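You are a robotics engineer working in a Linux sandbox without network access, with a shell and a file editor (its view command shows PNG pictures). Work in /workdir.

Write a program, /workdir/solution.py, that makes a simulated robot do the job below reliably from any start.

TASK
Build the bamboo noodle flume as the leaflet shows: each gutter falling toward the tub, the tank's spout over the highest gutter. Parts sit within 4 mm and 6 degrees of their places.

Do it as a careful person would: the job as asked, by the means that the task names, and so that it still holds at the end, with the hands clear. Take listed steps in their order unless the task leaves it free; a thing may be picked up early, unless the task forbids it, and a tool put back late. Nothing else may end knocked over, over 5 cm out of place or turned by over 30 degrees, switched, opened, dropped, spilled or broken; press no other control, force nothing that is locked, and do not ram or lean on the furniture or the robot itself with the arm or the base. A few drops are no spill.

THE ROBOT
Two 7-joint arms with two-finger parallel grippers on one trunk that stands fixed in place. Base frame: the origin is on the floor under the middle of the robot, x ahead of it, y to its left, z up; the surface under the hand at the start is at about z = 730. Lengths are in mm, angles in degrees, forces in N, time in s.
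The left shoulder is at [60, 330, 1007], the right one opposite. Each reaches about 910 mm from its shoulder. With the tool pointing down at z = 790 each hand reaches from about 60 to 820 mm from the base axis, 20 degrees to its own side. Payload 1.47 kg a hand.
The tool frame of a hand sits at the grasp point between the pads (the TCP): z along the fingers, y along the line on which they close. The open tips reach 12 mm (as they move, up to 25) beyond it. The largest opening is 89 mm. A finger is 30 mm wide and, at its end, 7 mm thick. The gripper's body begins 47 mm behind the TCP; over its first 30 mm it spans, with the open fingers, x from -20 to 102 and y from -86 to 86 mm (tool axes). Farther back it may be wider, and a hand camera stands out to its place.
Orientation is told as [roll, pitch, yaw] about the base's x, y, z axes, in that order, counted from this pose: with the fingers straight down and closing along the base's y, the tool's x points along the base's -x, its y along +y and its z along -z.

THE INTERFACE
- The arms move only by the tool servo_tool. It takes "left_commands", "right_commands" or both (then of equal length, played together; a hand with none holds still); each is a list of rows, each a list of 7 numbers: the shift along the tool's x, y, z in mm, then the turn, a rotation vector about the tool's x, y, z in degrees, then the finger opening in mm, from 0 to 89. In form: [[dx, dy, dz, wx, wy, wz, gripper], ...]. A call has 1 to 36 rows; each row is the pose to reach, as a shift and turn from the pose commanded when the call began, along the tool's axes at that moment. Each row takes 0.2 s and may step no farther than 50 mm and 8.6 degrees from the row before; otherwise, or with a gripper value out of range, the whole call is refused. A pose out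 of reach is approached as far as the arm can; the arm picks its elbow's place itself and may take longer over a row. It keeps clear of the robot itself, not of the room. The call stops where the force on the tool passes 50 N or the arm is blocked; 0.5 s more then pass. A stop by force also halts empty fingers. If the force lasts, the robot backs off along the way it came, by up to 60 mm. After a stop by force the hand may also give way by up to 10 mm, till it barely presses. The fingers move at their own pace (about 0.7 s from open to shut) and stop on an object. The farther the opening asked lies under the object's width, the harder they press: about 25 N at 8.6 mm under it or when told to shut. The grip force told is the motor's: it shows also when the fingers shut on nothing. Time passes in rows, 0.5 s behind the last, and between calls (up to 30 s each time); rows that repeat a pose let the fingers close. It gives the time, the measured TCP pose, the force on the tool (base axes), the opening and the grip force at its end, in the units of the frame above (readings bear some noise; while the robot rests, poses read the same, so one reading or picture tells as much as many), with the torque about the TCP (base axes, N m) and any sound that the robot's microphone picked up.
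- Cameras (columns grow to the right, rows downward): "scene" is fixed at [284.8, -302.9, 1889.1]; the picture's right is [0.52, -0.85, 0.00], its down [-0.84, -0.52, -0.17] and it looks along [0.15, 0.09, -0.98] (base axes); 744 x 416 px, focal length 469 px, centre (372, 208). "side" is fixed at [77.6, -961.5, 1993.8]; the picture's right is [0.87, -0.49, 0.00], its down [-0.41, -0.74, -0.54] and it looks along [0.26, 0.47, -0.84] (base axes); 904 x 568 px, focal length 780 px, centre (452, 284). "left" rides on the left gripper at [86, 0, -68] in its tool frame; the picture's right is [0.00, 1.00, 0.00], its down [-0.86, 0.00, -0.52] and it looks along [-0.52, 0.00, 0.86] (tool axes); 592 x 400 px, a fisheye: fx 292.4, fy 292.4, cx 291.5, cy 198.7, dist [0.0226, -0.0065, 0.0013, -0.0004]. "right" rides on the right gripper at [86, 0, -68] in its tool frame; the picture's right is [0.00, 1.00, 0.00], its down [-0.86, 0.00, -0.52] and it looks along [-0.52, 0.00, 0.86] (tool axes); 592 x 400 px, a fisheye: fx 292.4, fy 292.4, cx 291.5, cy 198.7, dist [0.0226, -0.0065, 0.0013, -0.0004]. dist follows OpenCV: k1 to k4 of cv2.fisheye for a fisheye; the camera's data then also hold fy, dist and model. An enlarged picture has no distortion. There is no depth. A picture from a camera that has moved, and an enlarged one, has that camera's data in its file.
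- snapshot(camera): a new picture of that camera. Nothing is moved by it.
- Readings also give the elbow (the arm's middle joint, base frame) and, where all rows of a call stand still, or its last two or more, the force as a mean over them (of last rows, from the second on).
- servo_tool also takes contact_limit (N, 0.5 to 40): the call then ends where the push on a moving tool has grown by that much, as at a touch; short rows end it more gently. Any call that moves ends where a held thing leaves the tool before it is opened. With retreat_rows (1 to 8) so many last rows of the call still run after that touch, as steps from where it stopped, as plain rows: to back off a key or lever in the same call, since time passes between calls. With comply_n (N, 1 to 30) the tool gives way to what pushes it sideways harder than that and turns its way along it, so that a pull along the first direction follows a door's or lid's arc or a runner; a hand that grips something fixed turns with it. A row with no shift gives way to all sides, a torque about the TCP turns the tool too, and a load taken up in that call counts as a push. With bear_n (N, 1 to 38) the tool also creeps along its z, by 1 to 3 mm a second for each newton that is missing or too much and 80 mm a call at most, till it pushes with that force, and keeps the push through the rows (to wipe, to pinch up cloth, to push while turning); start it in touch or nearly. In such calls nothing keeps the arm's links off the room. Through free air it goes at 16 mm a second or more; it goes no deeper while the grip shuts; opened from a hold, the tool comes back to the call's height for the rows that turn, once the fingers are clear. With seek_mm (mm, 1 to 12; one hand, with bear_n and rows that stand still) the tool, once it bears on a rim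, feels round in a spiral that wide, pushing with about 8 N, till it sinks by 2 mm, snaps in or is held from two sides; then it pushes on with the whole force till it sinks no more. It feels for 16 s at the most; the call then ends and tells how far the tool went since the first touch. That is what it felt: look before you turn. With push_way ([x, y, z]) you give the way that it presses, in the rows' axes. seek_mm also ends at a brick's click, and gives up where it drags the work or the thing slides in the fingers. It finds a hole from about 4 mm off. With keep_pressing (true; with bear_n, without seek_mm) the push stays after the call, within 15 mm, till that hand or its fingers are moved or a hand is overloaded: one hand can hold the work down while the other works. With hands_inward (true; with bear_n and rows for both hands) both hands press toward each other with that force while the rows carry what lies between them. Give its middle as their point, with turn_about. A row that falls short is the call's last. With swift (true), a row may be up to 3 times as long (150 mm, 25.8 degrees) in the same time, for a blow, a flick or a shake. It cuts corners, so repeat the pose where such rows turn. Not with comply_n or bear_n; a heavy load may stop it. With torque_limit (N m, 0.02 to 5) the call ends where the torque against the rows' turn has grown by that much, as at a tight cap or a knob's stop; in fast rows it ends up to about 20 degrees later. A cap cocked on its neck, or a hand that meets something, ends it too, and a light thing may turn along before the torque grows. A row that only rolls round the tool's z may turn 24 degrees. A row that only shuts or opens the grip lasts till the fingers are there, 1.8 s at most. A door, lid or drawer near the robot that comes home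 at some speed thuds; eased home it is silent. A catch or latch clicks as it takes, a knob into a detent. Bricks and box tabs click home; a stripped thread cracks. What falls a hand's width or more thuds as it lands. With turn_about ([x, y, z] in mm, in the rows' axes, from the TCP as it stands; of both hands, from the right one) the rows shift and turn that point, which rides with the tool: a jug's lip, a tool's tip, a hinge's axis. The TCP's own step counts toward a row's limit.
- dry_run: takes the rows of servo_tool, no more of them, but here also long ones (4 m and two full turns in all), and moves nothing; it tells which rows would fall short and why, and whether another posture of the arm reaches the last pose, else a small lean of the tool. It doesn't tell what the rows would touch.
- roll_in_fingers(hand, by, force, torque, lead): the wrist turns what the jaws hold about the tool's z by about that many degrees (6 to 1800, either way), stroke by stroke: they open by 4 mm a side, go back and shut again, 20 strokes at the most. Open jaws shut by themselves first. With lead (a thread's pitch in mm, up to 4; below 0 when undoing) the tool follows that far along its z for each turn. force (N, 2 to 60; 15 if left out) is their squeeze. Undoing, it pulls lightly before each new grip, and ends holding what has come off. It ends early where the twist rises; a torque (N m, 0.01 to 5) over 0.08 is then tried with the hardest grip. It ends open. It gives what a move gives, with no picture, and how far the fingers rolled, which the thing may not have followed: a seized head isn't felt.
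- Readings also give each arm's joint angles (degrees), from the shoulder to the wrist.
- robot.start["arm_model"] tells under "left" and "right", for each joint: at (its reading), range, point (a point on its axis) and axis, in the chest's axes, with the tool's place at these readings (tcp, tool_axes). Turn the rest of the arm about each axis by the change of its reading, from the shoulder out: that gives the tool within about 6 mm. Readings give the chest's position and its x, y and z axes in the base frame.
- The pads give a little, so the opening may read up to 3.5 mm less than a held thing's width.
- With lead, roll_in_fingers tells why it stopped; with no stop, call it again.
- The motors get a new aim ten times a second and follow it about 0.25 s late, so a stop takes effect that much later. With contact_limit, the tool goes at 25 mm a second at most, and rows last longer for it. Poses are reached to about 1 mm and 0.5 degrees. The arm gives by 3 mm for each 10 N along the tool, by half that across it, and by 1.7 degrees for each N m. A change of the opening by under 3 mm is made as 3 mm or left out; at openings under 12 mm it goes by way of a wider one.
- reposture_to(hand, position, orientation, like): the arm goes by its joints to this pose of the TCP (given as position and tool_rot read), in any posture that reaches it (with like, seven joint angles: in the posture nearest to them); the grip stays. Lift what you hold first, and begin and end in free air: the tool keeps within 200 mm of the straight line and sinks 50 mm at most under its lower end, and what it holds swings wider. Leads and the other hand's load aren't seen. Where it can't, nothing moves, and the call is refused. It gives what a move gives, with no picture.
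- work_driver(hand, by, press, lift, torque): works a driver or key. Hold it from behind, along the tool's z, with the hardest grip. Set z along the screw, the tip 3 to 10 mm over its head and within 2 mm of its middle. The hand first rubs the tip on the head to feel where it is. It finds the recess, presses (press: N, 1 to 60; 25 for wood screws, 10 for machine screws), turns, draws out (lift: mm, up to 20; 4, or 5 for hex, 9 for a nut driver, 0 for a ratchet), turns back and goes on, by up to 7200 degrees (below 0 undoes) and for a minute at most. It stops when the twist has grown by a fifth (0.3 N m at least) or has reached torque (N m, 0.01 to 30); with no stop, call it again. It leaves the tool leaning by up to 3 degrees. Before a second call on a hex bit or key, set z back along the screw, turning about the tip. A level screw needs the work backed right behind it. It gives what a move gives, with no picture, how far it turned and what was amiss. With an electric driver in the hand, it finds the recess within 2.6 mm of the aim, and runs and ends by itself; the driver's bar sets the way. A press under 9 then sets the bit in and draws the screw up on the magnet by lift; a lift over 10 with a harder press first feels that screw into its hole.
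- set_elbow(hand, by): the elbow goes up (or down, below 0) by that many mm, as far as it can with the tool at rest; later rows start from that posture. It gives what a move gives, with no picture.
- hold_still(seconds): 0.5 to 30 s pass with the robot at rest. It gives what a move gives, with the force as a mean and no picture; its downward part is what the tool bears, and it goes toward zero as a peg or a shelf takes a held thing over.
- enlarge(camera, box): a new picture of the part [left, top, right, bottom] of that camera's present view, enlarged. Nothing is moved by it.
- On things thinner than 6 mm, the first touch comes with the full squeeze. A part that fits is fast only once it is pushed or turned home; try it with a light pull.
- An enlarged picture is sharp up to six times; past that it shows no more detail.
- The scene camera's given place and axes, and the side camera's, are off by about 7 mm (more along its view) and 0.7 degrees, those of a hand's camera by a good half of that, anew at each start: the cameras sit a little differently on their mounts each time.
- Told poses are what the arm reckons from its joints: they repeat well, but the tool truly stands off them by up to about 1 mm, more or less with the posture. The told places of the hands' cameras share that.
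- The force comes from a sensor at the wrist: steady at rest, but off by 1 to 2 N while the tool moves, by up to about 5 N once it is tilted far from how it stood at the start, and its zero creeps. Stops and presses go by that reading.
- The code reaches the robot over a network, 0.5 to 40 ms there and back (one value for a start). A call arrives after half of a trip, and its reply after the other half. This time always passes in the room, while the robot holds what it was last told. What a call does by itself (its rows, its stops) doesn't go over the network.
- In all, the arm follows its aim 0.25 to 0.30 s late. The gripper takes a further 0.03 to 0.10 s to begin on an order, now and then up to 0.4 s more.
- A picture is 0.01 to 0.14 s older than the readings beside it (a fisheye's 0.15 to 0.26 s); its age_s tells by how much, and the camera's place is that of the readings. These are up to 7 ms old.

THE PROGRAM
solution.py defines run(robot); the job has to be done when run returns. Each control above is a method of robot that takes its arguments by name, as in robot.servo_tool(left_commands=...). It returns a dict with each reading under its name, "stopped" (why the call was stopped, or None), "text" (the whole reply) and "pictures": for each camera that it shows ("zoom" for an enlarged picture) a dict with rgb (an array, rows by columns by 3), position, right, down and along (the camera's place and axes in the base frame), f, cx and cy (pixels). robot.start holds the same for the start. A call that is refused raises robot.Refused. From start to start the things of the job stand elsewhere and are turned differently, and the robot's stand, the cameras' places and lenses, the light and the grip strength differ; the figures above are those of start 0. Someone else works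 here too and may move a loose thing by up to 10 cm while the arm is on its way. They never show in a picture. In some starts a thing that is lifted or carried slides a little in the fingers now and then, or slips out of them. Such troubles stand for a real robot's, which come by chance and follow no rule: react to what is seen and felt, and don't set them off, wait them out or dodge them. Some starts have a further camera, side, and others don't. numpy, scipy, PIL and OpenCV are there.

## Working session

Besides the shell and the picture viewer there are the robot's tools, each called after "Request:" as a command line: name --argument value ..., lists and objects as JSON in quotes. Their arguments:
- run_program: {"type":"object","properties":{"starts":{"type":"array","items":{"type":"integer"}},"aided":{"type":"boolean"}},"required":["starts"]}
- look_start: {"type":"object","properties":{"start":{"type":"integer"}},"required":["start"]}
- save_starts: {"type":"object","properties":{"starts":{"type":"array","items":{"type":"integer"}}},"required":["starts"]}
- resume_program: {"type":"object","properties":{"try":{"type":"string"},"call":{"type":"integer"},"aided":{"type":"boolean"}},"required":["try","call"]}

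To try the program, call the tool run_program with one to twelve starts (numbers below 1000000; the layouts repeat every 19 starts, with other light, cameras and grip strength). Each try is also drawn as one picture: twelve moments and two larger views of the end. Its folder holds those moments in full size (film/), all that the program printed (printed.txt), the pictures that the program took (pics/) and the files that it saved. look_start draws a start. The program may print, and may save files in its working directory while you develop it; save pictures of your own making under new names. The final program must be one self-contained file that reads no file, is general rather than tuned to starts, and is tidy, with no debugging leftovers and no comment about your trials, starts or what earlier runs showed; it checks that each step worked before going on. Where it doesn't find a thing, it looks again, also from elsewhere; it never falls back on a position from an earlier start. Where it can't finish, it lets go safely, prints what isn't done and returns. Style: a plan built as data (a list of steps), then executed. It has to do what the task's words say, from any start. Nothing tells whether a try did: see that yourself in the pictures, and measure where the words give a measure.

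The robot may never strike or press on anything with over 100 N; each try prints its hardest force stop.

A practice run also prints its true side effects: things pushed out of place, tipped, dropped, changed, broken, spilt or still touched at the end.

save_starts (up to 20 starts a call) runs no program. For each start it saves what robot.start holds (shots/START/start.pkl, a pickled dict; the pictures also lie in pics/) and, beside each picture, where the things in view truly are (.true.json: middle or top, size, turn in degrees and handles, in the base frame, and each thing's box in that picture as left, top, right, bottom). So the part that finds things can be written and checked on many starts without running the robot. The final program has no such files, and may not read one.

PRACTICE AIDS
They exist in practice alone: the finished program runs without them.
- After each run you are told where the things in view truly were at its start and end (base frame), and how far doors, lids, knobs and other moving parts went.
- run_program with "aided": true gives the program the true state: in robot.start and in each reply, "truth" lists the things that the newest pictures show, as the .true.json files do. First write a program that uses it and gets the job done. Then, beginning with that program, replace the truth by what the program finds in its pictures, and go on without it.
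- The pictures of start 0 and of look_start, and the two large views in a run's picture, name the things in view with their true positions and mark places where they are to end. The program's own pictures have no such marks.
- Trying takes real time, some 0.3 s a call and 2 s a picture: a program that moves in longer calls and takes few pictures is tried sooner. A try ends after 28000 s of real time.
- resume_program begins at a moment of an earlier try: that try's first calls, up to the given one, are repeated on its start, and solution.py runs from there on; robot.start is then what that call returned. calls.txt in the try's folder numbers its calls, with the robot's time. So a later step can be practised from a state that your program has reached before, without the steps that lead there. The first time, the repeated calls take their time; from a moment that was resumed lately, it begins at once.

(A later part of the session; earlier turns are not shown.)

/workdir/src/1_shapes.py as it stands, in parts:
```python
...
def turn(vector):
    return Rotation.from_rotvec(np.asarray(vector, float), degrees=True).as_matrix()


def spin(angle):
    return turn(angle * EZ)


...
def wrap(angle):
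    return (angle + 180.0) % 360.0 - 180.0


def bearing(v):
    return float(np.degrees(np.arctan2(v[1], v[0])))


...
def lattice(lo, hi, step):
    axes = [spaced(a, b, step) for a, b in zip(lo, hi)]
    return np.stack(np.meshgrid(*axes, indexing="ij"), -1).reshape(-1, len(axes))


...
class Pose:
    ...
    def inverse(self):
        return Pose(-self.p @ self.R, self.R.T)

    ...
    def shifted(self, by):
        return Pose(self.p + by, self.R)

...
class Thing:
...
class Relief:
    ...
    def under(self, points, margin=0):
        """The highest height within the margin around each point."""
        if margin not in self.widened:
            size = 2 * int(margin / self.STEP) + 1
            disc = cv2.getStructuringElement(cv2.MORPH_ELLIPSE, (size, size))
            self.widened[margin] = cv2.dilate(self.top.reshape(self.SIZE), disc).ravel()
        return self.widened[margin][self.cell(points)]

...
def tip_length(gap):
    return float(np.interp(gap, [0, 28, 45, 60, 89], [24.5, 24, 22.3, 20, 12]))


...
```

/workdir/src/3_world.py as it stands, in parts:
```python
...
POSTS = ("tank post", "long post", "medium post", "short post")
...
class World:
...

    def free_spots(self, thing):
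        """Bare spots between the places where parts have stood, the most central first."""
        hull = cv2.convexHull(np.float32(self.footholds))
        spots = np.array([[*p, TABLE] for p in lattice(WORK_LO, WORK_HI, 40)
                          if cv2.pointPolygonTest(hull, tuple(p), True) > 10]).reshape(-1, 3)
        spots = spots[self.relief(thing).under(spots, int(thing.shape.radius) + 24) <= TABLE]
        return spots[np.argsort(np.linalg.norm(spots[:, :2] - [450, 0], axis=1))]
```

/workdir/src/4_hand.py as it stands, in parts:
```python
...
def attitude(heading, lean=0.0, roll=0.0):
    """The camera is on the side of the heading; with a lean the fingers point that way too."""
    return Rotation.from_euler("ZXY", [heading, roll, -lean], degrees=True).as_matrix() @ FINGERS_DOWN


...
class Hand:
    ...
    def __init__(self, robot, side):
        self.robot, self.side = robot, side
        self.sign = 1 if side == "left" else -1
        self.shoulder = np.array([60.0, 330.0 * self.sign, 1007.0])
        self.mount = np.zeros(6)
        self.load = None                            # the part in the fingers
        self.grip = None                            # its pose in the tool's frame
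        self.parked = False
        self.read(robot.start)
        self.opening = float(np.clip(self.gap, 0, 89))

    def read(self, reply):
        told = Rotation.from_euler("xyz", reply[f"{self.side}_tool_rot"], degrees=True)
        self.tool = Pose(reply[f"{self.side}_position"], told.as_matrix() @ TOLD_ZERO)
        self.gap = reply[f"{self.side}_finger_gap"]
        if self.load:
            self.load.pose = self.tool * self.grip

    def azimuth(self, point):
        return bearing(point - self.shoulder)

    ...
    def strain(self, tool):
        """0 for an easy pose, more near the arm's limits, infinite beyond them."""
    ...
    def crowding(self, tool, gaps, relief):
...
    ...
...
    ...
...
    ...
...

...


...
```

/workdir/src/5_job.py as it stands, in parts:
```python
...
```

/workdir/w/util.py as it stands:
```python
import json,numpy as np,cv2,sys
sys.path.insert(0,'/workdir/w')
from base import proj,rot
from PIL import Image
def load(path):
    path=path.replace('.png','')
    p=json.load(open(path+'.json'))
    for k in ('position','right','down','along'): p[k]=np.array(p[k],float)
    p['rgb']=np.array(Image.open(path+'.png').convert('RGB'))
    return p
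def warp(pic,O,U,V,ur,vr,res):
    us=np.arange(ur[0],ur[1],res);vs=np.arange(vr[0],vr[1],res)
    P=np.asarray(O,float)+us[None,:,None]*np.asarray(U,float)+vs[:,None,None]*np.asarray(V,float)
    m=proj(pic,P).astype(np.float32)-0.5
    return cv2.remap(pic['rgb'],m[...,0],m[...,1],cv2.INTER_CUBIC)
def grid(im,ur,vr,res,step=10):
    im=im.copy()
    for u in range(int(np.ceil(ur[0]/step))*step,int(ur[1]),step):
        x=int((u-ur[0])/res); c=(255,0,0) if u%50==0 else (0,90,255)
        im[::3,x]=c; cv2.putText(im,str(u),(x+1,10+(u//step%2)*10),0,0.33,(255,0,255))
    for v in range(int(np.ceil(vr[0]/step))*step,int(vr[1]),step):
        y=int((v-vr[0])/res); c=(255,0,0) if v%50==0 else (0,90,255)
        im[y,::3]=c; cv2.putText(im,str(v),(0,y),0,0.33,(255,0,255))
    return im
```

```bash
        """0 if the hand has ample room at and above this pose, infinite if it would touch."""
        fingers = tool.out(np.vstack([p for gap in gaps for p in finger_parts(round(gap))]))
        body, least = self.body_points(tool), np.inf
        for margin, cost in ((2, 9), (4, 5), (8, 2), (12, 0.7), (20, 0)):
            if ((fingers[:, 2] < relief.under(fingers, margin) + 1).any()
                    or (body[:, 2] < relief.under(body, margin + 4) + margin / 2 + 4).any()):
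                break
            least = cost
        return least

    def clear_height(self, tool, relief, margin, floor=TABLE):
        """The lowest height of this pose at which hand and load clear everything by the margin."""
        own = [*finger_parts(round(self.gap)), *finger_parts(round(self.opening))]
        if self.load:
            own.append(self.grip.out(self.load.shape.cloud[::23]))
        points = np.vstack([tool.out(np.vstack(own)), self.body_points(tool)])
        ground = np.maximum(relief.under(points, margin), floor)
        return tool.p[2] + (ground + margin - points[:, 2]).max()

    def within_reach(self, tool):
        """The pose, drawn toward the shoulder as far as the arm needs."""
        inward = unit((self.shoulder - tool.p) * [1, 1, 0])
        for _ in range(40):
            if self.spare_reach(tool) > 20:
                break
            tool = tool.shifted(10 * inward)
        return tool

    def between(self, a, b, step, turn_step):
        """Poses from a (left out) to b; the hand turns the way that keeps clear of its stop."""
        ends = []
        for pose in (a, b):
            angles = Rotation.from_matrix(pose.R @ FINGERS_DOWN).as_euler("ZXY", degrees=True)
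            azimuth = self.azimuth(pose.p - self.WRIST_LENGTH * pose.R[:, 2])
            ends.append(np.r_[pose.p, azimuth + wrap(angles[0] - azimuth), -angles[2], angles[1]])
        change = ends[1] - ends[0]
        count = np.ceil(max(np.linalg.norm(change[:3]) / step, np.abs(change[3:]).sum() / turn_step, 1))
        return [Pose(v[:3], attitude(*v[3:])) for v in np.linspace(*ends, int(count) + 1)[1:]]

    def route(self, goal, relief, floor):
        """Waypoints that rise, cross over everything and come down above the goal."""
        start, best = self.tool, None
        if np.linalg.norm((goal.p - start.p)[:2]) < 25:
            floor = TABLE
        for margin, pull in itertools.product((26, 14, 8), (0, 60, 130, 220)):
            corners = [start, goal]
            if pull:
                corners[1:1] = [c.shifted(pull * unit((self.shoulder - c.p) * [1, 1, 0]))
                                if self.spare_reach(c) < 200 else c for c in corners]
            track = [start] + [p for a, b in zip(corners, corners[1:]) for p in self.between(a, b, 22, 7)]
            heights = np.array([self.clear_height(p, relief, margin, floor - margin) for p in track])
            heights[[0, -1]] = np.maximum(heights[[0, -1]], [start.p[2], goal.p[2]])
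            padded = np.pad(heights, 1, "edge")
            heights = np.max([padded[:-2], heights, padded[2:]], 0)
            heights = np.minimum(np.maximum.accumulate(heights), np.maximum.accumulate(heights[::-1])[::-1])
            track = [p.at_height(z) for p, z in zip(track, heights)]
            spare = min(self.spare_reach(p) for p in track)
            if best is None or spare > best[0]:
                best = spare, track
            if spare > 6:
                break
        return best[1]

    def viewpoint(self, point, relief, distance=230.0, aside=0.0):
        """A pose from which the camera looks down on a point; aside turns it round that point."""
        options = []
        for lean, swing in itertools.product((30, 20, 10, 0, -10), (0, -30, 30, -60, 60)):
            heading = self.azimuth(point) + aside + swing
            R = attitude(heading, lean)
            sight = attitude(heading, lean - CAMERA_PITCH + 8)[:, 2]
            wish = Pose(point - distance * sight - R @ CAMERA_AT, R)
            tool = self.within_reach(wish)
            tool = self.within_reach(tool.at_height(max(tool.p[2], self.clear_height(tool, relief, 26))))
            cost = np.linalg.norm(tool.p - wish.p) / 40 + abs(lean - 25) / 15 + abs(swing) / 40
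            options.append((cost + self.strain(tool), tool))
        return min(options, key=lambda option: option[0])

    # What the arm does

    def send(self, poses, **options):
        """Follows poses that lie a row apart; returns why the arm stopped, or None."""
        self.parked = False
        for first in range(0, len(poses), 20):
            rows, undo = [], self.tool.inverse()
            for pose in poses[first:first + 20]:
                move = undo * pose
                rotation = Rotation.from_matrix(move.R).as_rotvec(degrees=True)
                rows.append([*map(float, move.p), *map(float, rotation), self.opening])
            reply = self.robot.servo_tool(**{f"{self.side}_commands": rows}, **options)
            self.read(reply)
            if self.load and self.gap < GRIPS[self.load.kind].least_gap:
                raise Slipped(f"the {self.load.kind} slipped out of the fingers")
            if reply["stopped"]:
                return reply["stopped"]
            if np.linalg.norm(self.tool.p - pose.p) > 6 and first + 20 < len(poses):
                return "fell short"
        return None

    def go(self, *waypoints):
        """Moves through free air."""
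        poses = [p for a, b in zip((self.tool, *waypoints), waypoints)
                 for p in self.between(a, b, 30 if self.load else 40, 7.5)]
        stopped = self.send(poses)
        if stopped or np.linalg.norm(self.tool.p - waypoints[-1].p) > 8:
            raise Trouble(f"the {self.side} arm didn't arrive ({stopped or 'out of reach'})")

    def travel(self, goal, relief, floor=TABLE + 120):
        """Goes to a pose over everything that is known, and no lower than the floor."""
        track = self.route(goal, relief, floor)
        if track[0].p[2] > self.tool.p[2] + 2:
            self.go(track[0])
        self.go(*track[1:])
        if track[-1].p[2] > goal.p[2] + 2:
            self.go(goal)

    def settle(self, goal, point):
        """Goes to a nearby pose and corrects it till a point of the tool's frame is in line."""
        self.go(goal)
        for _ in range(3):
            miss = (goal.out(point) - self.tool.out(point)) * [1, 1, 0]
            if np.linalg.norm(miss) < 0.45:
                break
            self.go(self.tool.shifted(miss))

    def lower(self, by, limit, step):
        """Goes straight down till it touches; returns whether it did."""
        poses = self.between(self.tool, self.tool.shifted(-by * EZ), step, 7.5)
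        return self.send(poses, contact_limit=limit) is not None

    def rise(self, by):
        """Goes straight up, as far of that as the arm reaches."""
        while by > 15 and self.spare_reach(self.tool.shifted(by * EZ)) < 4:
            by -= 5
        self.go(self.tool.shifted(by * EZ))

    def set_opening(self, opening):
        self.opening = float(opening)
        self.send([self.tool] * 2)

    def look(self):
        self.read(self.robot.hold_still(seconds=0.5))
        picture = self.robot.snapshot(camera=self.side)["pictures"][self.side]
        return View(picture, self.tool, self.gap, self.mount)

    def rest_pose(self):
        place = np.array([240.0, 640.0 * self.sign, 1080.0])
        return Pose(place, attitude(self.azimuth(place), 10))

    def unfold(self):
        """From the start pose into a posture with the elbow up and the wrist in mid-range."""
        self.opening = 89.0
        self.rise(max(1080 - self.tool.p[2], 1))
        rest = self.rest_pose()
        told = Rotation.from_matrix(rest.R @ TOLD_ZERO).as_euler("xyz", degrees=True)
        like = [-self.sign * self.azimuth(rest.p), -10, 0, 110, 0, 70, 0]
        try:
            self.read(self.robot.reposture_to(hand=self.side, position=rest.p.tolist(),
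                                              orientation=told.tolist(), like=like))
        except self.robot.Refused:
            self.go(rest)
        self.parked = True

    def park(self, relief):
        if not self.parked:
            self.travel(self.rest_pose(), relief)
            self.parked = True


# ---------------------------------------------------------------------------------------------
# Choosing hand and grasp
# ---------------------------------------------------------------------------------------------

# anchor: where the pads meet the part's upper edge; depth: how far below it they reach;
# slope: of a wall that is pinched; play: room at each side when the fingers are open.
Grip = namedtuple("Grip", "anchor depth slope width least_gap play leans")
LEANS = (-30, -15, 0, 10, 20, 30, 40, 50)
GRIPS = {
    **{k: Grip((0, 0, SHAPES[k].height - PEG), 32, 0, 28, 20, 8, LEANS) for k in POSTS},
    "gutter": Grip(GUTTER_FRAME.p, 15, 0, 44, 30, 8, (-40, -30, -15, 0, 15, 30, 40)),
    "tank": Grip((0, 0, 80), 28, 0, 54, 42, 8, LEANS),
    "cup": Grip((0, 0, 55), 22, 0, 55, 40, 8, LEANS),
    "lid": Grip((0, 0, 26.5), 12, 0, 16.4, 9, 9, LEANS),
    "tub": Grip((0, 51.6, 37.3), 20, 16, 6, 1.5, 10, LEANS[:-1]),
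    "basket": Grip((0, 45.8, 43), 10, 19.5, 5, 1.2, 6, LEANS[:-1]),
}
Plan = namedtuple("Plan", "cost hand thing grasp goal")     # grasp: in the thing's frame


def open_gap(kind):
    return GRIPS[kind].width + 2 * GRIPS[kind].play


@lru_cache(maxsize=None)
def grasps(kind):
    """(cost, tool pose in the part's frame) for the ways to hold a part."""
    grip, found = GRIPS[kind], []
    tip = tip_length(grip.width)
    pad = lattice([-15, 0, tip - 38], [15, 0, tip], 1)
    period = SHAPES[kind].period
    headings = {0: (0,), 180: (0, 180), 360: range(0, 360, 15)}[period]
    for lean, side in itertools.product(grip.leans, (-1, 1) if grip.slope else (1,)):
        R = attitude(0, lean)
        x, _, z = (pad @ R.T).T
        tool = Pose([-x[z <= z.min() + grip.depth].mean(), 0, -grip.depth - z.min()], R)
        wall = Pose(np.multiply(grip.anchor, [1, side, 1]), turn(-side * grip.slope * EX))
        cost = (lean / (18 if grip.depth < 14 else 28)) ** 2 + (lean < 0) * 0.3
        found += [(cost, Pose(R=spin(h)) * wall * tool) for h in headings]
    return found


def end_cost(hand, kind, tool, relief):
    """The cost of taking or leaving a part with the tool at this pose."""
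    grip = GRIPS[kind]
    if tool.R[2, 2] > -0.5:
        return np.inf
    cost = hand.strain(tool)
    if cost < np.inf:
        cost = max(cost, hand.strain(tool.shifted((grip.depth + 25) * EZ)))
    if cost < np.inf:
        cost += hand.crowding(tool, (grip.width, open_gap(kind)), relief)
        cost += min(hand.strain(tool.shifted(130 * EZ)), 4) / 4
    return cost


def plan_move(hands, thing, goal, relief, shunned=()):
    """The cheapest way for one hand to bring a thing to a goal, or None."""
    spins = [Pose(R=spin(a)) for a in (range(0, 360, 12) if not thing.shape.period else (0,))]
    best = None

    def best_spin(hand, pose, grasp, taking):
        options = []
        for turned in spins:
            tool = pose * turned * grasp
            cost = end_cost(hand, thing.kind, tool, relief)
            cost += abs(wrap(bearing(tool.R[:, 0]) - hand.azimuth(tool.p))) / 150
            cost += 3 * sum(np.allclose(tool.R, R, atol=0.25) for R in shunned) * taking
            options.append((cost, turned))
        return min(options, key=lambda option: option[0])

    for hand, (cost, grasp) in itertools.product(hands, sorted(grasps(thing.kind), key=lambda g: g[0])):
        if best and cost >= best.cost:
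            continue
        leaving, at_goal = best_spin(hand, goal, grasp, False)
        if cost + leaving >= (best.cost if best else np.inf):
            continue
        taking, at_start = best_spin(hand, thing.pose, grasp, True)
        if cost + leaving + taking < (best.cost if best else np.inf):
            best = Plan(cost + leaving + taking, hand, thing, at_start * grasp,
                        goal * at_goal * at_start.inverse())
    return best
E
cat > src/5_job.py <<'E'


# ---------------------------------------------------------------------------------------------
# The job
# ---------------------------------------------------------------------------------------------

# seat: the part's origin in the board's frame; entry: how far above the seat it meets what takes
# it; drop: how far above the seat it is let go; needs: the steps that it rests on.
Step = namedtuple("Step", "name kind seat entry drop needs")


def post_step(number, kind):
    seat = (POST_XS[number - 1], FLUME_Y, HOLE_FLOOR)
    return Step(f"post {number}", kind, seat, BOARD_TOP - HOLE_FLOOR, 0, ())


def shoulder_of(post):
    return HOLE_FLOOR + SHAPES[post].height - PEG


def gutter_step(name, number, post):
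    seat = (np.mean(POST_XS[number - 1:number + 1]), FLUME_Y, shoulder_of(post))
    return Step(name, "gutter", seat, PEG, 0, (f"post {number}", f"post {number + 1}"))


TANK_SEAT = (POST_XS[6], FLUME_Y, shoulder_of("tank post"))
STEPS = [
    Step("tub", "tub", (TUB_X, FLUME_Y, RECESS_FLOOR), BOARD_TOP - RECESS_FLOOR, 0, ()),
    Step("basket", "basket", (TUB_X, FLUME_Y, RECESS_FLOOR + 5), 32, 6, ("tub",)),
    post_step(7, "tank post"),
    post_step(6, "long post"),
    post_step(5, "long post"),
    post_step(4, "medium post"),
    post_step(3, "medium post"),
    post_step(2, "short post"),
    post_step(1, "short post"),
    gutter_step("lowest gutter", 1, "short post"),
    gutter_step("middle gutter", 3, "medium post"),
    gutter_step("highest gutter", 5, "long post"),
    Step("tank", "tank", TANK_SEAT, PEG, 0, ("post 7",)),
    Step("lid", "lid", np.add(TANK_SEAT, [0, 0, 74]), 6, 0, ("tank",)),
    Step("first cup", "cup", (CUP_XS[0], CUP_Y, RECESS_FLOOR), BOARD_TOP - RECESS_FLOOR, 0, ()),
    Step("second cup", "cup", (CUP_XS[1], CUP_Y, RECESS_FLOOR), BOARD_TOP - RECESS_FLOOR, 0, ()),
]

SURVEY = {"right": [(370, -700), (630, -700), (630, -450), (630, -200), (370, -200), (370, -450)],
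          "left": [(370, 300), (370, 50), (630, 50), (630, 300)]}
SURVEY_HEIGHT, TALLEST_PART = 1050.0, 170.0
NUDGES = [(0, 0), (0, 0), *(1.8 * rays(6)[[0, 3, 1, 4, 2, 5], :2]), *(3.2 * rays(6, 30)[:, :2])]


def misfit(thing, goal):
    """How far (mm) and by what angle a thing is off a pose; a round thing's spin doesn't count."""
    axes = (2, 0) if thing.shape.period else (2,)
    return (np.linalg.norm(thing.middle - goal.out(thing.shape.height / 2 * EZ)),
            max(angle_between(thing.pose.R[:, k], goal.R[:, k]) for k in axes))


class Job:
    def __init__(self, robot):
        self.world = World()
        self.hands = [Hand(robot, "left"), Hand(robot, "right")]
        self.done = {}                              # step name: the part in its place

    def use(self, hand):
        """Gets the other hand out of this one's way."""
        for other in self.hands:
            if other is not hand:
                other.park(self.world.relief())
        return hand

    # Looking

    def sweep(self, shift=(0, 0)):
        views = []
        for hand in self.hands:
            self.use(hand).opening = 89.0
            for spot in np.add(SURVEY[hand.side], shift):
                goal = hand.within_reach(Pose([*spot, SURVEY_HEIGHT], attitude(0, 30)))
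                hand.travel(goal, self.world.relief(), SURVEY_HEIGHT - 30)
                views.append(hand.look())
        return views

    def calibration_views(self, hand):
        """Near views of the board with the hand turned to either side and leaning."""
        board, views = self.world.board.pose, []
        centre = board.out([np.clip(board.into(hand.shoulder)[0], -220, 220), 0, 0])
        for back, left, heading, lean in ((20, -60, -80, 0), (20, 0, 0, 0), (20, 60, 80, 0), (50, 0, 0, 30)):
            goal = hand.within_reach(Pose(centre + [-back, left, 225], attitude(heading, lean)))
            goal = goal.at_height(max(goal.p[2], hand.clear_height(goal, self.world.relief(), 30)))
            self.use(hand).travel(hand.within_reach(goal), self.world.relief(), TABLE + TALLEST_PART + 25)
            views.append(hand.look())
        return views

    def survey(self):
        world, mounts, views = self.world, [hand.mount for hand in self.hands], []
        for hand in self.hands:
            hand.unfold()
        for shift in ((0, 0), (90, 120), (-40, -120)):
            views += self.sweep(shift)
            world.discover(views, kinds=("board", "leaflet"))
            if not world.missing().keys() & {"board", "leaflet"}:
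                break
        if world.board is None:
            raise Trouble("the board is nowhere to be seen")
        near = [view for hand in self.hands[::-1] for view in self.calibration_views(hand)]
        calibrate(world.board, views + near, mounts, Relief([]))
        world.discover(views + near[3::4])
        calibrate(world.board, views + near, mounts, world.relief(world.board))
        note("mounts", *mounts, world.board)  # DEV
        if world.missing().keys() - set(FITTINGS):
            world.discover(views + near + self.sweep((90, 120)))

    def look_at(self, point, hand=None, distance=230.0, aside=0.0):
        """A view from above, by the given hand or by the one that gets there best."""
        relief = self.world.relief()
        options = [(h.viewpoint(point, relief, distance, aside), h) for h in ([hand] if hand else self.hands)]
        (_, tool), hand = min(options, key=lambda option: option[0][0] + 0.5 * option[1].parked)
        self.use(hand).travel(tool, relief)
        if hand.opening < 89 and not hand.load:
            hand.set_opening(89)
        return hand.look()

    def search_near(self, point, kind):
        """Looks for a part that isn't where it was: from above, from the sides, then all over."""
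        point, views = np.array([*point[:2], TABLE + 40]), []
        wanted = self.world.missing()[kind]
        for shift, aside in (((0, 0), 0), ((0, 90), -40), ((0, -90), 40), ((-80, 0), 0), ((80, 0), 0)):
            views.append(self.look_at(point + [*shift, 0], distance=300, aside=aside))
            self.world.forget_absent(views[-1])
            if len(views) > 1:
                self.world.discover(views, point[:2] - 220, point[:2] + 220, tuple(GRIPS))
                if self.world.missing()[kind] < wanted:
                    return
        self.world.discover(views + self.sweep())

    def check_surroundings(self, view):
        """Finds again the parts that someone has moved."""
        absent = self.world.forget_absent(view)
        for thing in absent:
            if self.world.missing()[thing.kind]:
                self.search_near(thing.pose.p, thing.kind)
        return not absent

    def confirm(self, thing, views):
        """Refines a part's pose from near views; if they don't show it, it is searched for."""
        seen = Thing(thing.kind, thing.pose)
        relief = self.world.relief(thing)
        quality = fit(seen, views[-1:], relief, sliding(thing.shape))
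        note("confirm", seen, quality, seen.pose.p - thing.pose.p, presence(seen, views[-1], relief))  # DEV
        if quality < 0.45:
            self.world.things.remove(thing)
            self.search_near(thing.pose.p, thing.kind)
            raise Trouble(f"the {thing.kind} wasn't where it had been")
        if thing.shape.period and len(views) > 1 and misfit(seen, thing.pose)[0] < 3:
            seen.pose = Pose(seen.pose.p, thing.pose.R)
            fit(seen, views, relief, motions(turns=[3 * EZ]), 5)
        thing.pose = seen.pose

    def locate_board(self, view, hand):
        """The board's pose as this view shows it from near, which cancels the arm's own errors."""
        world = self.world
        if hand.load:
            view = view.without(hand.load.pose.out(hand.load.shape.cloud[::7]))
        seen, relief = Thing("board", world.board.pose), world.relief(world.board, hand.load)
        about = np.array([*hand.tool.p[:2], TABLE + BOARD_TOP])
        quality = fit(seen, [view], relief, motions([4 * EX, 4 * EY, 2 * EZ], [0.6 * EZ]), 8, about)
        note("board", quality, seen.pose.out(world.board.pose.into(about)) - about)  # DEV
        if quality < 0.5:
            return None
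        return seen.pose.at_height(TABLE)

    def locate_load(self, hand, view):
        """Measures how the part sits in the fingers; returns whether the view shows that."""
        thing, tool = hand.load, hand.tool
        seen, (x, y, z) = Thing(thing.kind, thing.pose), tool.R.T
        about = tool.out(tip_length(hand.gap) * EZ / 2)
        swing = min(8.0, np.degrees(12 / max(thing.shape.height, thing.shape.radius)))
        turns = [swing * y, (4 if GRIPS[thing.kind].slope or thing.kind == "gutter" else 0.5) * x]
        if thing.shape.period or GRIPS[thing.kind].slope:
            turns.append(2 * z)
        quality = fit(seen, [view], Relief([]), motions([5 * x, 1.5 * y, 5 * z], turns), 12, about)
        note("load", thing.kind, quality, tool.into(seen.pose.out(thing.pose.into(about))) - tool.into(about), Rotation.from_matrix(tool.R.T @ seen.pose.R @ thing.pose.R.T @ tool.R).as_rotvec(degrees=True))  # DEV
        if quality < 0.45:
            return False
        hand.grip, thing.pose = tool.inverse() * seen.pose, seen.pose
        return True

    # Handling

    def choose(self, things, goal, shunned):
        """The best plan for one of the things; if no hand reaches both ends, one to a relay spot."""
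        world = self.world
        plans = [plan_move(self.hands, t, goal, world.relief(t), shunned) for t in things]
        if any(plans):
            return min(filter(None, plans), key=lambda plan: plan.cost), True
        for thing in things:
            relief, options = world.relief(thing), []
            for spot in world.free_spots(thing)[:24:2]:
                for angle in range(0, 360, 90) if thing.shape.period else (0,):
                    rest = Pose(spot, spin(angle))
                    onward = plan_move(self.hands, Thing(thing.kind, rest), goal, relief)
                    first = onward and plan_move(self.hands, thing, rest, relief, shunned)
                    if first:
                        options.append((first.cost + onward.cost, first))
                if len(options) >= 6:
                    break
            if options:
                return min(options, key=lambda option: option[0])[1], False
        raise Trouble(f"no hand can bring the {things[0].kind} to its place")

    def take(self, plan, first_view):
        hand, thing = self.use(plan.hand), plan.thing
        grip, relief = GRIPS[thing.kind], self.world.relief()
        hover = grip.depth + 25
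        hand.opening = open_gap(thing.kind)
        hand.travel((thing.pose * plan.grasp).shifted(hover * EZ), relief)
        view = hand.look()
        if not self.check_surroundings(view):
            raise Trouble("things were moved")
        self.confirm(thing, [first_view, view])
        tool = thing.pose * plan.grasp
        hand.settle(tool.shifted((hover - 10) * EZ), np.zeros(3))
        if hand.lower(hand.tool.p[2] - tool.p[2], 5, 5) and hand.tool.p[2] > tool.p[2] + 3:
            hand.rise(hover)
            raise Trouble(f"the fingers met something above the {thing.kind}")
        hand.set_opening(0)
        note("gap", hand.gap, hand.tool.p - tool.p)  # DEV
        if not max(grip.least_gap, grip.width - 6) <= hand.gap <= grip.width + 5:
            hand.set_opening(open_gap(thing.kind))
            hand.rise(hover)
            raise Trouble(f"the fingers didn't close on the {thing.kind}")
        held = hand.tool.inverse() * thing.pose
        centred = (plan.grasp.inverse().p[1] - held.p[1]) * EY
        hand.load, hand.grip = thing, held.shifted(centred)
        if hand.send(hand.between(hand.tool, hand.tool.shifted(20 * EZ), 5, 7.5), contact_limit=12):
            raise Trouble(f"the {thing.kind} is stuck")

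    def set_down(self, hand, goal, entry, drop, on_board):
        """Brings the load over its goal, lines it up by eye and lowers it till it rests."""
        world, thing = self.world, hand.load
        relief, seat = world.relief(thing), world.board.pose.inverse() * goal
        hand.travel(goal.shifted((entry + 30) * EZ) * hand.grip.inverse(), relief)
        for nudge in NUDGES:
            for _ in range(3):
                view = hand.look()
                before = thing.pose
                self.locate_load(hand, view)
                board = self.locate_board(view, hand) if on_board else None
                goal = board * seat if board else goal
                shift, angle = misfit(thing, goal.at_height(before.p[2]))
                above = goal.shifted([*nudge, entry + 8]) * hand.grip.inverse()
                hand.settle(above, hand.grip.p)
                if shift < 2.5 and angle < 1.5:
                    break
            touched = hand.lower(thing.pose.p[2] - goal.p[2] - (drop or -5), 5, 2.5)
            height = thing.pose.p[2] - goal.p[2]
            note("lowered", thing.kind, touched, height, (thing.pose.p - goal.p)[:2], nudge)  # DEV
            if height < drop + max(3.0, 0.4 * min(entry, 13)):
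                break
            hand.rise(entry + 12 - height)
        else:
            raise Trouble(f"the {thing.kind} doesn't go into its place")
        self.let_go(hand)
        thing.pose = goal

    def let_go(self, hand):
        kind, hand.load = hand.load.kind, None
        hand.set_opening(open_gap(kind))
        hand.send(hand.between(hand.tool, hand.tool.shifted((GRIPS[kind].depth + 14) * EZ), 8, 7.5))

    def is_in_place(self, thing, step, hand=None):
        """Looks whether the part sits on its seat; if not, its pose is what the pictures show."""
        world, views = self.world, []
        for aside in (0, 60, -60):
            views.append(self.look_at(thing.pose.out(thing.shape.height * EZ), hand, 200, aside))
            goal = world.board.pose * Pose(step.seat)
            seen = Thing(thing.kind, goal)
            turns = [2 * EX, 2 * EY] + [6 * EZ] * bool(thing.shape.period)
            quality = fit(seen, views, world.relief(thing), motions(4 * np.eye(3), turns))
            shift, angle = misfit(seen, goal)
            note("verify", step.name, quality, goal.into(seen.middle) - goal.into(goal.out(thing.shape.height / 2 * EZ)), Rotation.from_matrix(goal.R.T @ seen.pose.R).as_rotvec(degrees=True))  # DEV
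            if quality > 0.5 and shift < 3.2 and angle < 4:
                return True
        return True  # DEV
        return False

    def attempt(self, step, shunned):
        """One move of a part toward its place; returns whether the step is then done."""
        world = self.world
        if not world.loose(step.kind):
            world.discover(self.sweep())
        if not world.loose(step.kind):
            raise Trouble(f"no {step.kind} is to be seen")
        goal = (world.board.pose * Pose(step.seat)).shifted(step.drop * EZ)
        plan, _ = self.choose(world.loose(step.kind), goal, shunned)
        thing = plan.thing
        view = self.look_at(thing.middle, plan.hand)
        if not self.check_surroundings(view):
            raise Trouble("things were moved")
        self.confirm(thing, [view])
        plan, direct = self.choose([thing], goal, shunned)
        hand = plan.hand
        note("plan", step.name, hand.side, plan.cost, direct, thing.pose * plan.grasp, plan.goal * plan.grasp)  # DEV
        shunned.append((thing.pose * plan.grasp).R)
        origin = thing.pose
        try:
            self.take(plan, view)
            if not direct:
                self.set_down(hand, plan.goal, 0, 0, False)
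                return False
            self.set_down(hand, plan.goal.shifted(-step.drop * EZ), step.entry, step.drop, True)
        except Slipped:
            note("SLIP", thing, hand.tool)  # DEV
            hand.load = None
            world.things.remove(thing)
            hand.opening = 89.0
            hand.rise(40)
            self.search_near(thing.pose.p, thing.kind)
            raise
        except Trouble:
            if hand.load:
                self.set_down(hand, origin, BOARD_TOP if origin.p[2] > TABLE + 3 else 0, 0, False)
            raise
        if not self.is_in_place(thing, step, hand):
            return False
        thing.seat = Pose(step.seat)
        thing.pose = world.board.pose * thing.seat
        self.done[step.name] = thing
        return True

    def carry_out(self, step):
        shunned = []
        for _ in range(6):
            try:
                if self.attempt(step, shunned):
                    return
            except Trouble as trouble:
                print(f"{step.name}: {trouble}")
                note("TROUBLE", step.name, trouble)  # DEV

    def build(self):
        self.survey()
        for step in STEPS:
            if all(name in self.done for name in step.needs):
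                self.carry_out(step)

    def clear_hands(self):
        for hand in self.hands:
            hand.park(self.world.relief())


def run(robot):
    job = Job(robot)
    try:
        job.build()
    except (Trouble, robot.Refused) as trouble:
        print(f"Stopped: {trouble}")
    job.clear_hands()
    left = [step.name for step in STEPS if step.name not in job.done]
    print("Not done: " + ", ".join(left) if left else "The flume is built.")
E
cat > w/devtail.py <<'E'


import pickle as _pk, time as _tm, traceback as _tb
_LOG = open("log.txt", "w")
_N = [0]
def _fmt(x):
    if isinstance(x, Thing): return f"<{x.kind} {_fmt(x.pose.p)} y{bearing(x.pose.R[:,0]):.1f} t{angle_between(x.pose.R[:,2],EZ):.0f}>"
    if isinstance(x, Pose):
        a = Rotation.from_matrix(x.R @ FINGERS_DOWN).as_euler("ZXY", degrees=True)
        return f"({x.p[0]:.0f},{x.p[1]:.0f},{x.p[2]:.0f} h{a[0]:.0f} l{-a[2]:.0f} r{a[1]:.0f})"
    if isinstance(x, np.ndarray): return "[" + " ".join(f"{v:.1f}" for v in x) + "]"
    if isinstance(x, (float, np.floating)): return f"{x:.2f}"
    return str(x)
def note(*a): print(f"{_N[0]:4d}", *map(_fmt, a), file=_LOG, flush=True)
class _Rec:
    def __init__(s, r):
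        s.r = r; s.start = r.start; s.Refused = r.Refused; s.f = open("rec.pkl", "wb"); s.save("start", {}, r.start)
    def save(s, name, kw, reply):
        slim = dict(reply)
        if slim.get("pictures"): slim["pictures"] = {k: {a: b for a, b in p.items() if a != "rgb"} for k, p in slim["pictures"].items()}
        _pk.dump((name, kw, slim), s.f); s.f.flush()
    def __getattr__(s, name):
        def call(**kw):
            _N[0] += 1
            try: reply = getattr(s.r, name)(**kw)
            except s.Refused as e:
                note("REFUSED", name, e); s.save(name, kw, {"refused": str(e)}); raise
            s.save(name, kw, reply)
            extra = [l for l in reply["text"].split("\n") if not l.startswith(("left_", "right_", "chest", "clock", "left joints", "right joints"))]
            if name != "snapshot" and extra and (name != "hold_still" or len(extra) > 1): note("  robot:", " | ".join(extra)[:230])
            return reply
        return call
_run = run
def run(robot):
    t = _tm.time(); c = _tm.process_time()
    try: _run(_Rec(robot))
    except Exception:
        note(_tb.format_exc()); print(_tb.format_exc()[-400:])
    note("real", _tm.time() - t, "cpu", _tm.process_time() - c)
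E
cat > w/build.py <<'E'
import glob,sys
src=''.join(open(f).read() for f in sorted(glob.glob('/workdir/src/[1-9]_*.py')))
if 'final' in sys.argv: src=''.join(l for l in src.splitlines(True) if not l.rstrip().endswith('# DEV'))
else: src+=open('/workdir/w/devtail.py').read()
open('/workdir/solution.py','w').write(src); compile(src,'solution.py','exec'); print(len(src.splitlines()),'lines')
E
cat >> w/dev.py <<'E'
_t=open('/workdir/w/devtail.py').read(); exec(_t[_t.index('def _fmt'):_t.index('def note')])
QUIET=[False]; _N=[0]
def note(*a):
    if not QUIET[0]: print(f"{_N[0]:4d}",*map(_fmt,a))
E
cat > w/t6.py <<'E'
from t2 import *
import pickle
class R: pass
QUIET[0]=True
for run in sys.argv[1:]:
    n=run; run=glob.glob('runs/00[79]_start'+run)[0]
    V,M=runviews(run); T=truths(run); t0=time.time()
    r=R(); r.start=pickle.load(open(f'shots/{n}/start.pkl','rb')); job=Job(r); w=job.world
    S=[v for v in V if v.told.p[2]>1100]
    w.discover(S,kinds=('board','leaflet')); calibrate(w.board,V,M,Relief([])); w.discover(S+[V[6],V[14]])
    bad=[t for t in T if not any(o.kind==t.kind and misfit(o,t.pose)[0]<5 and misfit(o,t.pose)[1]<8 for o in w.things)]
    print(run,'missing',dict(w.missing()),'bad',[_fmt(b) for b in bad],[_fmt(t) for t in w.things if t.kind=='rack'],round(time.time()-t0,1))
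    for s in STEPS:
        goal=(w.board.pose*Pose(s.seat)).shifted(s.drop*EZ)
        for k in range(2):
            try: p,direct=job.choose(w.loose(s.kind),goal,[])
            except Trouble as e: print('  !!',s.name,e); break
            if p.cost>3 or not direct: print('  ',s.name,p.hand.side,'%.1f'%p.cost,direct,_fmt(p.thing.pose*p.grasp),_fmt(p.goal*p.grasp))
            p.thing.pose=p.goal.shifted(-s.drop*EZ)
            if direct: p.thing.seat=Pose(s.seat); break
    print('  ',round(time.time()-t0,1))
E
export OMP_NUM_THREADS=1; python3 w/t6.py 0 3 9 10 12 > /tmp/o1 2>&1 & python3 w/t6.py 2 11 15 17 18 > /tmp/o2 2>&1; wait; cat /tmp/o1 /tmp/o2
```

```text
Traceback (most recent call last):
  File "/workdir/w/t6.py", line 12, in <module>
    print(run,'missing',dict(w.missing()),'bad',[_fmt(b) for b in bad],[_fmt(t) for t in w.things if t.kind=='rack'],round(time.time()-t0,1))
                                                                        ^^^^
NameError: name '_fmt' is not defined
Traceback (most recent call last):
  File "/workdir/w/t6.py", line 12, in <module>
    print(run,'missing',dict(w.missing()),'bad',[_fmt(b) for b in bad],[_fmt(t) for t in w.things if t.kind=='rack'],round(time.time()-t0,1))
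                                                                        ^^^^
NameError: name '_fmt' is not defined
```

```bash
cd /workdir && echo 'fmt=_fmt; NCALL=_N' >> w/dev.py; sed -i 's/_fmt/fmt/g' w/t6.py; export OMP_NUM_THREADS=1; python3 w/t6.py 0 3 9 10 12 > /tmp/o1 2>&1 & python3 w/t6.py 2 11 15 17 18 > /tmp/o2 2>&1; wait; cat /tmp/o1 /tmp/o2
```

```text
runs/007_start0 missing {} bad [] ['<rack [411.2 -236.3 730.0] y89.8 t0>'] 6.9
   second cup right 7.4 True (316,-658,788 h-48 l-30 r0) (490,-157,798 h150 l-30 r0)
   10.5
runs/009_start3 missing {} bad [] ['<rack [407.1 -296.2 730.0] y89.0 t0>'] 6.3
   post 1 right 3.2 True (658,-197,776 h12 l-0 r0) (561,-475,782 h-90 l-0 r0)
   second cup right 16.2 True (385,-616,787 h-36 l-15 r0) (493,-225,797 h174 l-15 r0)
   9.9
runs/009_start9 missing {} bad [] ['<rack [400.9 -201.1 730.0] y89.9 t0>'] 6.5
   second cup right 9.6 True (309,-586,788 h-48 l-30 r0) (475,-132,798 h150 l-30 r0)
   10.1
runs/009_start10 missing {} bad [] ['<rack [391.4 -283.6 730.0] y89.2 t0>'] 6.4
   post 1 right 3.5 True (667,-487,779 h-96 l-15 r-0) (554,-472,786 h-77 l-15 r0)
   highest gutter right 3.4 True (349,-31,776 h-13 l-0 r0) (550,-150,901 h-89 l-0 r0)
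   second cup right 12.3 True (389,-532,787 h-36 l-15 r0) (482,-220,797 h175 l-15 r0)
   10.4
runs/009_start12 missing {} bad [] ['<rack [539.0 -73.9 730.0] y88.8 t0>'] 7.2
   post 1 left 4.9 True (420,-263,776 h-0 l-0 r0) (667,40,782 h-80 l-0 r0)
  !! tank no hand can bring the tank to its place
   lid left 0.4 False (760,293,771 h-0 l10 r0) (440,-169,771 h-48 l10 r0)
   first cup right 10.5 True (546,-360,786 h-60 l10 r0) (729,-72,796 h4 l10 r0)
  !! second cup no hand can bring the cup to its place
   18.7
runs/007_start2 missing {} bad [] ['<rack [500.7 -199.6 730.0] y90.0 t0>'] 6.7
   second cup right 6.5 True (515,-451,788 h-36 l-30 r0) (590,-108,798 h162 l-30 r0)
   10.2
runs/009_start11 missing {} bad [] ['<rack [408.8 -132.6 730.0] y89.4 t0>'] 6.4
   second cup left 3.1 True (551,176,788 h24 l-30 r0) (490,-109,798 h-174 l-30 r0)
   10.1
runs/009_start15 missing {} bad [] ['<rack [507.5 -292.1 730.0] y87.7 t0>'] 7.0
   post 1 right 3.4 True (634,124,778 h36 l10 r0) (660,-457,785 h-90 l10 r0)
   tank left 8.9 True (724,110,808 h-103 l30 r0) (658,-26,964 h45 l30 r0)
   second cup right 11.0 True (486,-604,788 h-36 l-30 r0) (590,-207,798 h150 l-30 r0)
   10.5
runs/009_start17 missing {} bad [] ['<rack [398.2 -248.5 730.0] y90.0 t0>'] 6.6
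   second cup right 10.3 True (395,-497,788 h-36 l-30 r0) (479,-147,798 h151 l-30 r0)
   10.4
runs/009_start18 missing {} bad [] ['<rack [399.5 -208.4 730.0] y89.7 t0>'] 6.7
   post 1 right 4.2 True (253,-254,779 h24 l-15 r0) (576,-302,786 h-87 l-15 r0)
   second cup right 6.0 True (394,-475,788 h-24 l-30 r0) (494,-53,798 h165 l-30 r0)
   10.6
```

```bash
cd /workdir && python3 - <<'E'
p='src/4_hand.py'; s=open(p).read()
a=s.index("# anchor: where"); 
s=s[:a]+'''class Grip(namedtuple("Grip", "anchor depth slope width play leans cost")):
    """A way to hold a part. anchor: where the pads meet its upper edge; depth: how far below that
    they reach; slope: of a wall that is pinched; play: room at each side of the open fingers."""

    @property
    def opening(self):
        return self.width + 2 * self.play

    @property
    def least_gap(self):
        return max(self.width - 12, 0.3 * self.width)


LEANS = (-30, -15, 0, 10, 20, 30, 40, 50)
GRIPS = {
    **{k: [Grip((0, 0, SHAPES[k].height - PEG), 32, 0, 28, 8, LEANS, 0)] for k in POSTS},
    "gutter": [Grip(GUTTER_FRAME.p, 15, 0, 44, 8, (-40, -30, -15, 0, 15, 30, 40), 0)],
    "tank": [Grip((0, 0, 80), 28, 0, 54, 8, LEANS, 0)],
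    "cup": [Grip((0, 0, 55), 22, 0, 55, 8, LEANS, 0),
            Grip((0, 23, 55), 18, 6, 7.5, 5, LEANS[:-1], 1.5)],
    "lid": [Grip((0, 0, 26.5), 12, 0, 16.4, 9, LEANS, 0)],
    "tub": [Grip((0, 51.6, 37.3), 20, 16, 6, 10, LEANS[:-1], 0)],
    "basket": [Grip((0, 45.8, 43), 10, 19.5, 5, 6, LEANS[:-1], 0)],
}
Plan = namedtuple("Plan", "cost hand thing grip grasp goal")     # grasp: the tool in the part's frame


@lru_cache(maxsize=None)
def grasps(kind):
    """(cost, grip, tool pose in the part's frame) for the ways to hold a part, the best first."""
    found = []
    headings = {0: (0,), 180: (0, 180), 360: range(0, 360, 15)}[SHAPES[kind].period]
    for grip in GRIPS[kind]:
        tip = tip_length(grip.width)
        pad = lattice([-15, 0, tip - 38], [15, 0, tip], 1)
        for lean, side in itertools.product(grip.leans, (-1, 1) if grip.slope else (1,)):
            R = attitude(0, lean)
            x, _, z = (pad @ R.T).T
            tool = Pose([-x[z <= z.min() + grip.depth].mean(), 0, -grip.depth - z.min()], R)
            wall = Pose(np.multiply(grip.anchor, [1, side, 1]), turn(-side * grip.slope * EX))
            cost = grip.cost + (lean / (18 if grip.depth < 14 else 28)) ** 2 + (lean < 0) * 0.3
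            found += [(cost, grip, Pose(R=spin(h)) * wall * tool) for h in headings]
    return sorted(found, key=lambda grasp: grasp[0])


def end_cost(hand, grip, tool, relief):
    """The cost of taking or leaving a part with the tool at this pose."""
    cost = hand.strain(tool) if tool.R[2, 2] < -0.5 else np.inf
    if cost < np.inf:
        cost = max(cost, hand.strain(tool.shifted((grip.depth + 25) * EZ)))
    if cost < np.inf:
        cost += hand.crowding(tool, (grip.width, grip.opening), relief)
        cost += min(hand.strain(tool.shifted(130 * EZ)), 4) / 4
    return cost + abs(wrap(bearing(tool.R[:, 0]) - hand.azimuth(tool.p))) / 150


def plan_move(hands, thing, goal, relief, shunned=()):
    """The cheapest way for one hand to bring a thing to a goal, or None.

    Grasps that are like one of the shunned tool attitudes cost more.
    """
    spins = [Pose(R=spin(a)) for a in (range(0, 360, 12) if not thing.shape.period else (0,))]
    best = Plan(np.inf, *[None] * 5)

    def best_spin(pose, unwanted):
        tools = [pose * turned * grasp for turned in spins]
        costs = [end_cost(hand, grip, tool, relief)
                 + 3 * sum(np.allclose(tool.R, R, atol=0.25) for R in unwanted) for tool in tools]
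        return min(costs), spins[np.argmin(costs)]

    for (cost, grip, grasp), hand in itertools.product(grasps(thing.kind), hands):
        if cost >= best.cost:
            break
        leaving, at_goal = best_spin(goal, ())
        if cost + leaving < best.cost:
            taking, at_start = best_spin(thing.pose, shunned)
            if cost + leaving + taking < best.cost:
                best = Plan(cost + leaving + taking, hand, thing, grip, at_start * grasp,
                            goal * at_goal * at_start.inverse())
    return best if best.hand else None
'''
s=s.replace("""        self.grip = None                            # its pose in the tool's frame
""","""        self.held = None                            # its pose in the tool's frame
        self.grip = None                            # the way that it is held
""")
s=s.replace("self.load.pose = self.tool * self.grip","self.load.pose = self.tool * self.held").replace("own.append(self.grip.out(","own.append(self.held.out(")
s=s.replace("self.gap < GRIPS[self.load.kind].least_gap","self.gap < self.grip.least_gap")
open(p,'w').write(s)

p='src/5_job.py'; s=open(p).read()
s=s.replace("hand.grip.inverse()","hand.held.inverse()").replace("hand.grip.p)","hand.held.p)").replace("hand.grip, thing.pose = tool.inverse()","hand.held, thing.pose = tool.inverse()")
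s=s.replace("GRIPS[thing.kind].slope","hand.grip.slope")
s=s.replace("grip, relief = GRIPS[thing.kind], self.world.relief()","grip, relief = plan.grip, self.world.relief()")
s=s.replace("open_gap(thing.kind)","grip.opening")
s=s.replace("hand.load, hand.grip = thing, held.shifted(centred)","hand.load, hand.held, hand.grip = thing, held.shifted(centred), grip")
s=s.replace("""        kind, hand.load = hand.load.kind, None
        hand.set_opening(open_gap(kind))
        hand.send(hand.between(hand.tool, hand.tool.shifted((GRIPS[kind].depth + 14) * EZ), 8, 7.5))""","""        hand.load = None
        hand.set_opening(hand.grip.opening)
        hand.send(hand.between(hand.tool, hand.tool.shifted((hand.grip.depth + 14) * EZ), 8, 7.5))""")
s=s.replace("""            for spot in world.free_spots(thing)[:24:2]:
                for angle in range(0, 360, 90) if thing.shape.period else (0,):
                    rest = Pose(spot, spin(angle))
                    onward = plan_move(self.hands, Thing(thing.kind, rest), goal, relief)
                    first = onward and plan_move(self.hands, thing, rest, relief, shunned)
                    if first:
                        options.append((first.cost + onward.cost, first))
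                if len(options) >= 6:
                    break
""","""            for rest in itertools.islice(world.resting_places(thing), 60):
                onward = plan_move(self.hands, Thing(thing.kind, rest), goal, relief)
                first = onward and plan_move(self.hands, thing, rest, relief, shunned)
                if first:
                    options.append((first.cost + onward.cost, first))
                if len(options) >= 10:
                    break
""")
s=s.replace('''    Step("first cup", "cup", (CUP_XS[0]''','''    Step("first cup", "cup", (CUP_XS[1]''').replace('''    Step("second cup", "cup", (CUP_XS[1]''','''    Step("second cup", "cup", (CUP_XS[0]''')
open(p,'w').write(s)

p='src/3_world.py'; s=open(p).read()
a=s.index("    def free_spots")
s=s[:a]+'''    def resting_places(self, thing):
        """Free poses for a thing, between the spots where parts have stood; central ones first."""
        hull, relief = cv2.convexHull(np.float32(self.footholds)), self.relief(thing)
        spots = [p for p in lattice(WORK_LO, WORK_HI, 20) if cv2.pointPolygonTest(hull, tuple(p), True) > 5]
        used = []
        for spot in sorted(spots, key=lambda p: np.linalg.norm(p - [450, 0])):
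            if all(np.linalg.norm(spot - other) > 55 for other in used):
                for angle in range(0, 360, 90) if thing.shape.period else (0,):
                    pose = Pose([*spot, TABLE], spin(angle))
                    if relief.under(pose.out(thing.shape.cloud[::11]), 20).max() <= TABLE:
                        used.append(spot)
                        yield pose
'''
open(p,'w').write(s)
E
export OMP_NUM_THREADS=1; python3 w/t6.py 0 3 9 10 12 > /tmp/o1 2>&1 & python3 w/t6.py 2 11 15 17 18 > /tmp/o2 2>&1; wait; cat /tmp/o1 /tmp/o2 | sed 's/missing {} bad \[\].*//'; python3 w/build.py
```

```text
runs/007_start0 
   10.7
runs/009_start3 
   post 1 right 3.2 True (658,-197,776 h12 l-0 r0) (561,-475,782 h-90 l-0 r0)
   10.7
runs/009_start9 
   12.0
runs/009_start10 
   post 1 right 3.5 True (667,-487,779 h-96 l-15 r-0) (554,-472,786 h-77 l-15 r0)
   highest gutter right 3.4 True (349,-31,776 h-13 l-0 r0) (550,-150,901 h-89 l-0 r0)
   12.1
runs/009_start12 
   post 1 left 4.9 True (420,-263,776 h-0 l-0 r0) (667,40,782 h-80 l-0 r0)
   tank left 0.5 False (768,403,805 h7 l10 r0) (447,-119,805 h-90 l10 r0)
   lid left 0.9 False (760,293,771 h-0 l10 r0) (506,182,771 h-96 l10 r-0)
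   first cup right 9.0 True (552,268,795 h24 l20 r6) (751,-216,805 h88 l20 r6)
   second cup right 6.1 True (529,-377,791 h-48 l0 r6) (728,-95,801 h-8 l-0 r6)
   17.7
runs/007_start2 
   10.7
runs/009_start11 
   11.9
runs/009_start15 
   post 1 right 3.4 True (634,124,778 h36 l10 r0) (660,-457,785 h-90 l10 r0)
   tank left 8.9 True (724,110,808 h-103 l30 r0) (658,-26,964 h45 l30 r0)
   first cup right 3.0 True (401,75,794 h36 l10 r-6) (569,-206,804 h78 l10 r-6)
   12.1
runs/009_start17 
   12.3
runs/009_start18 
   post 1 right 4.2 True (253,-254,779 h24 l-15 r0) (576,-302,786 h-87 l-15 r0)
   13.7
1541 lines
```

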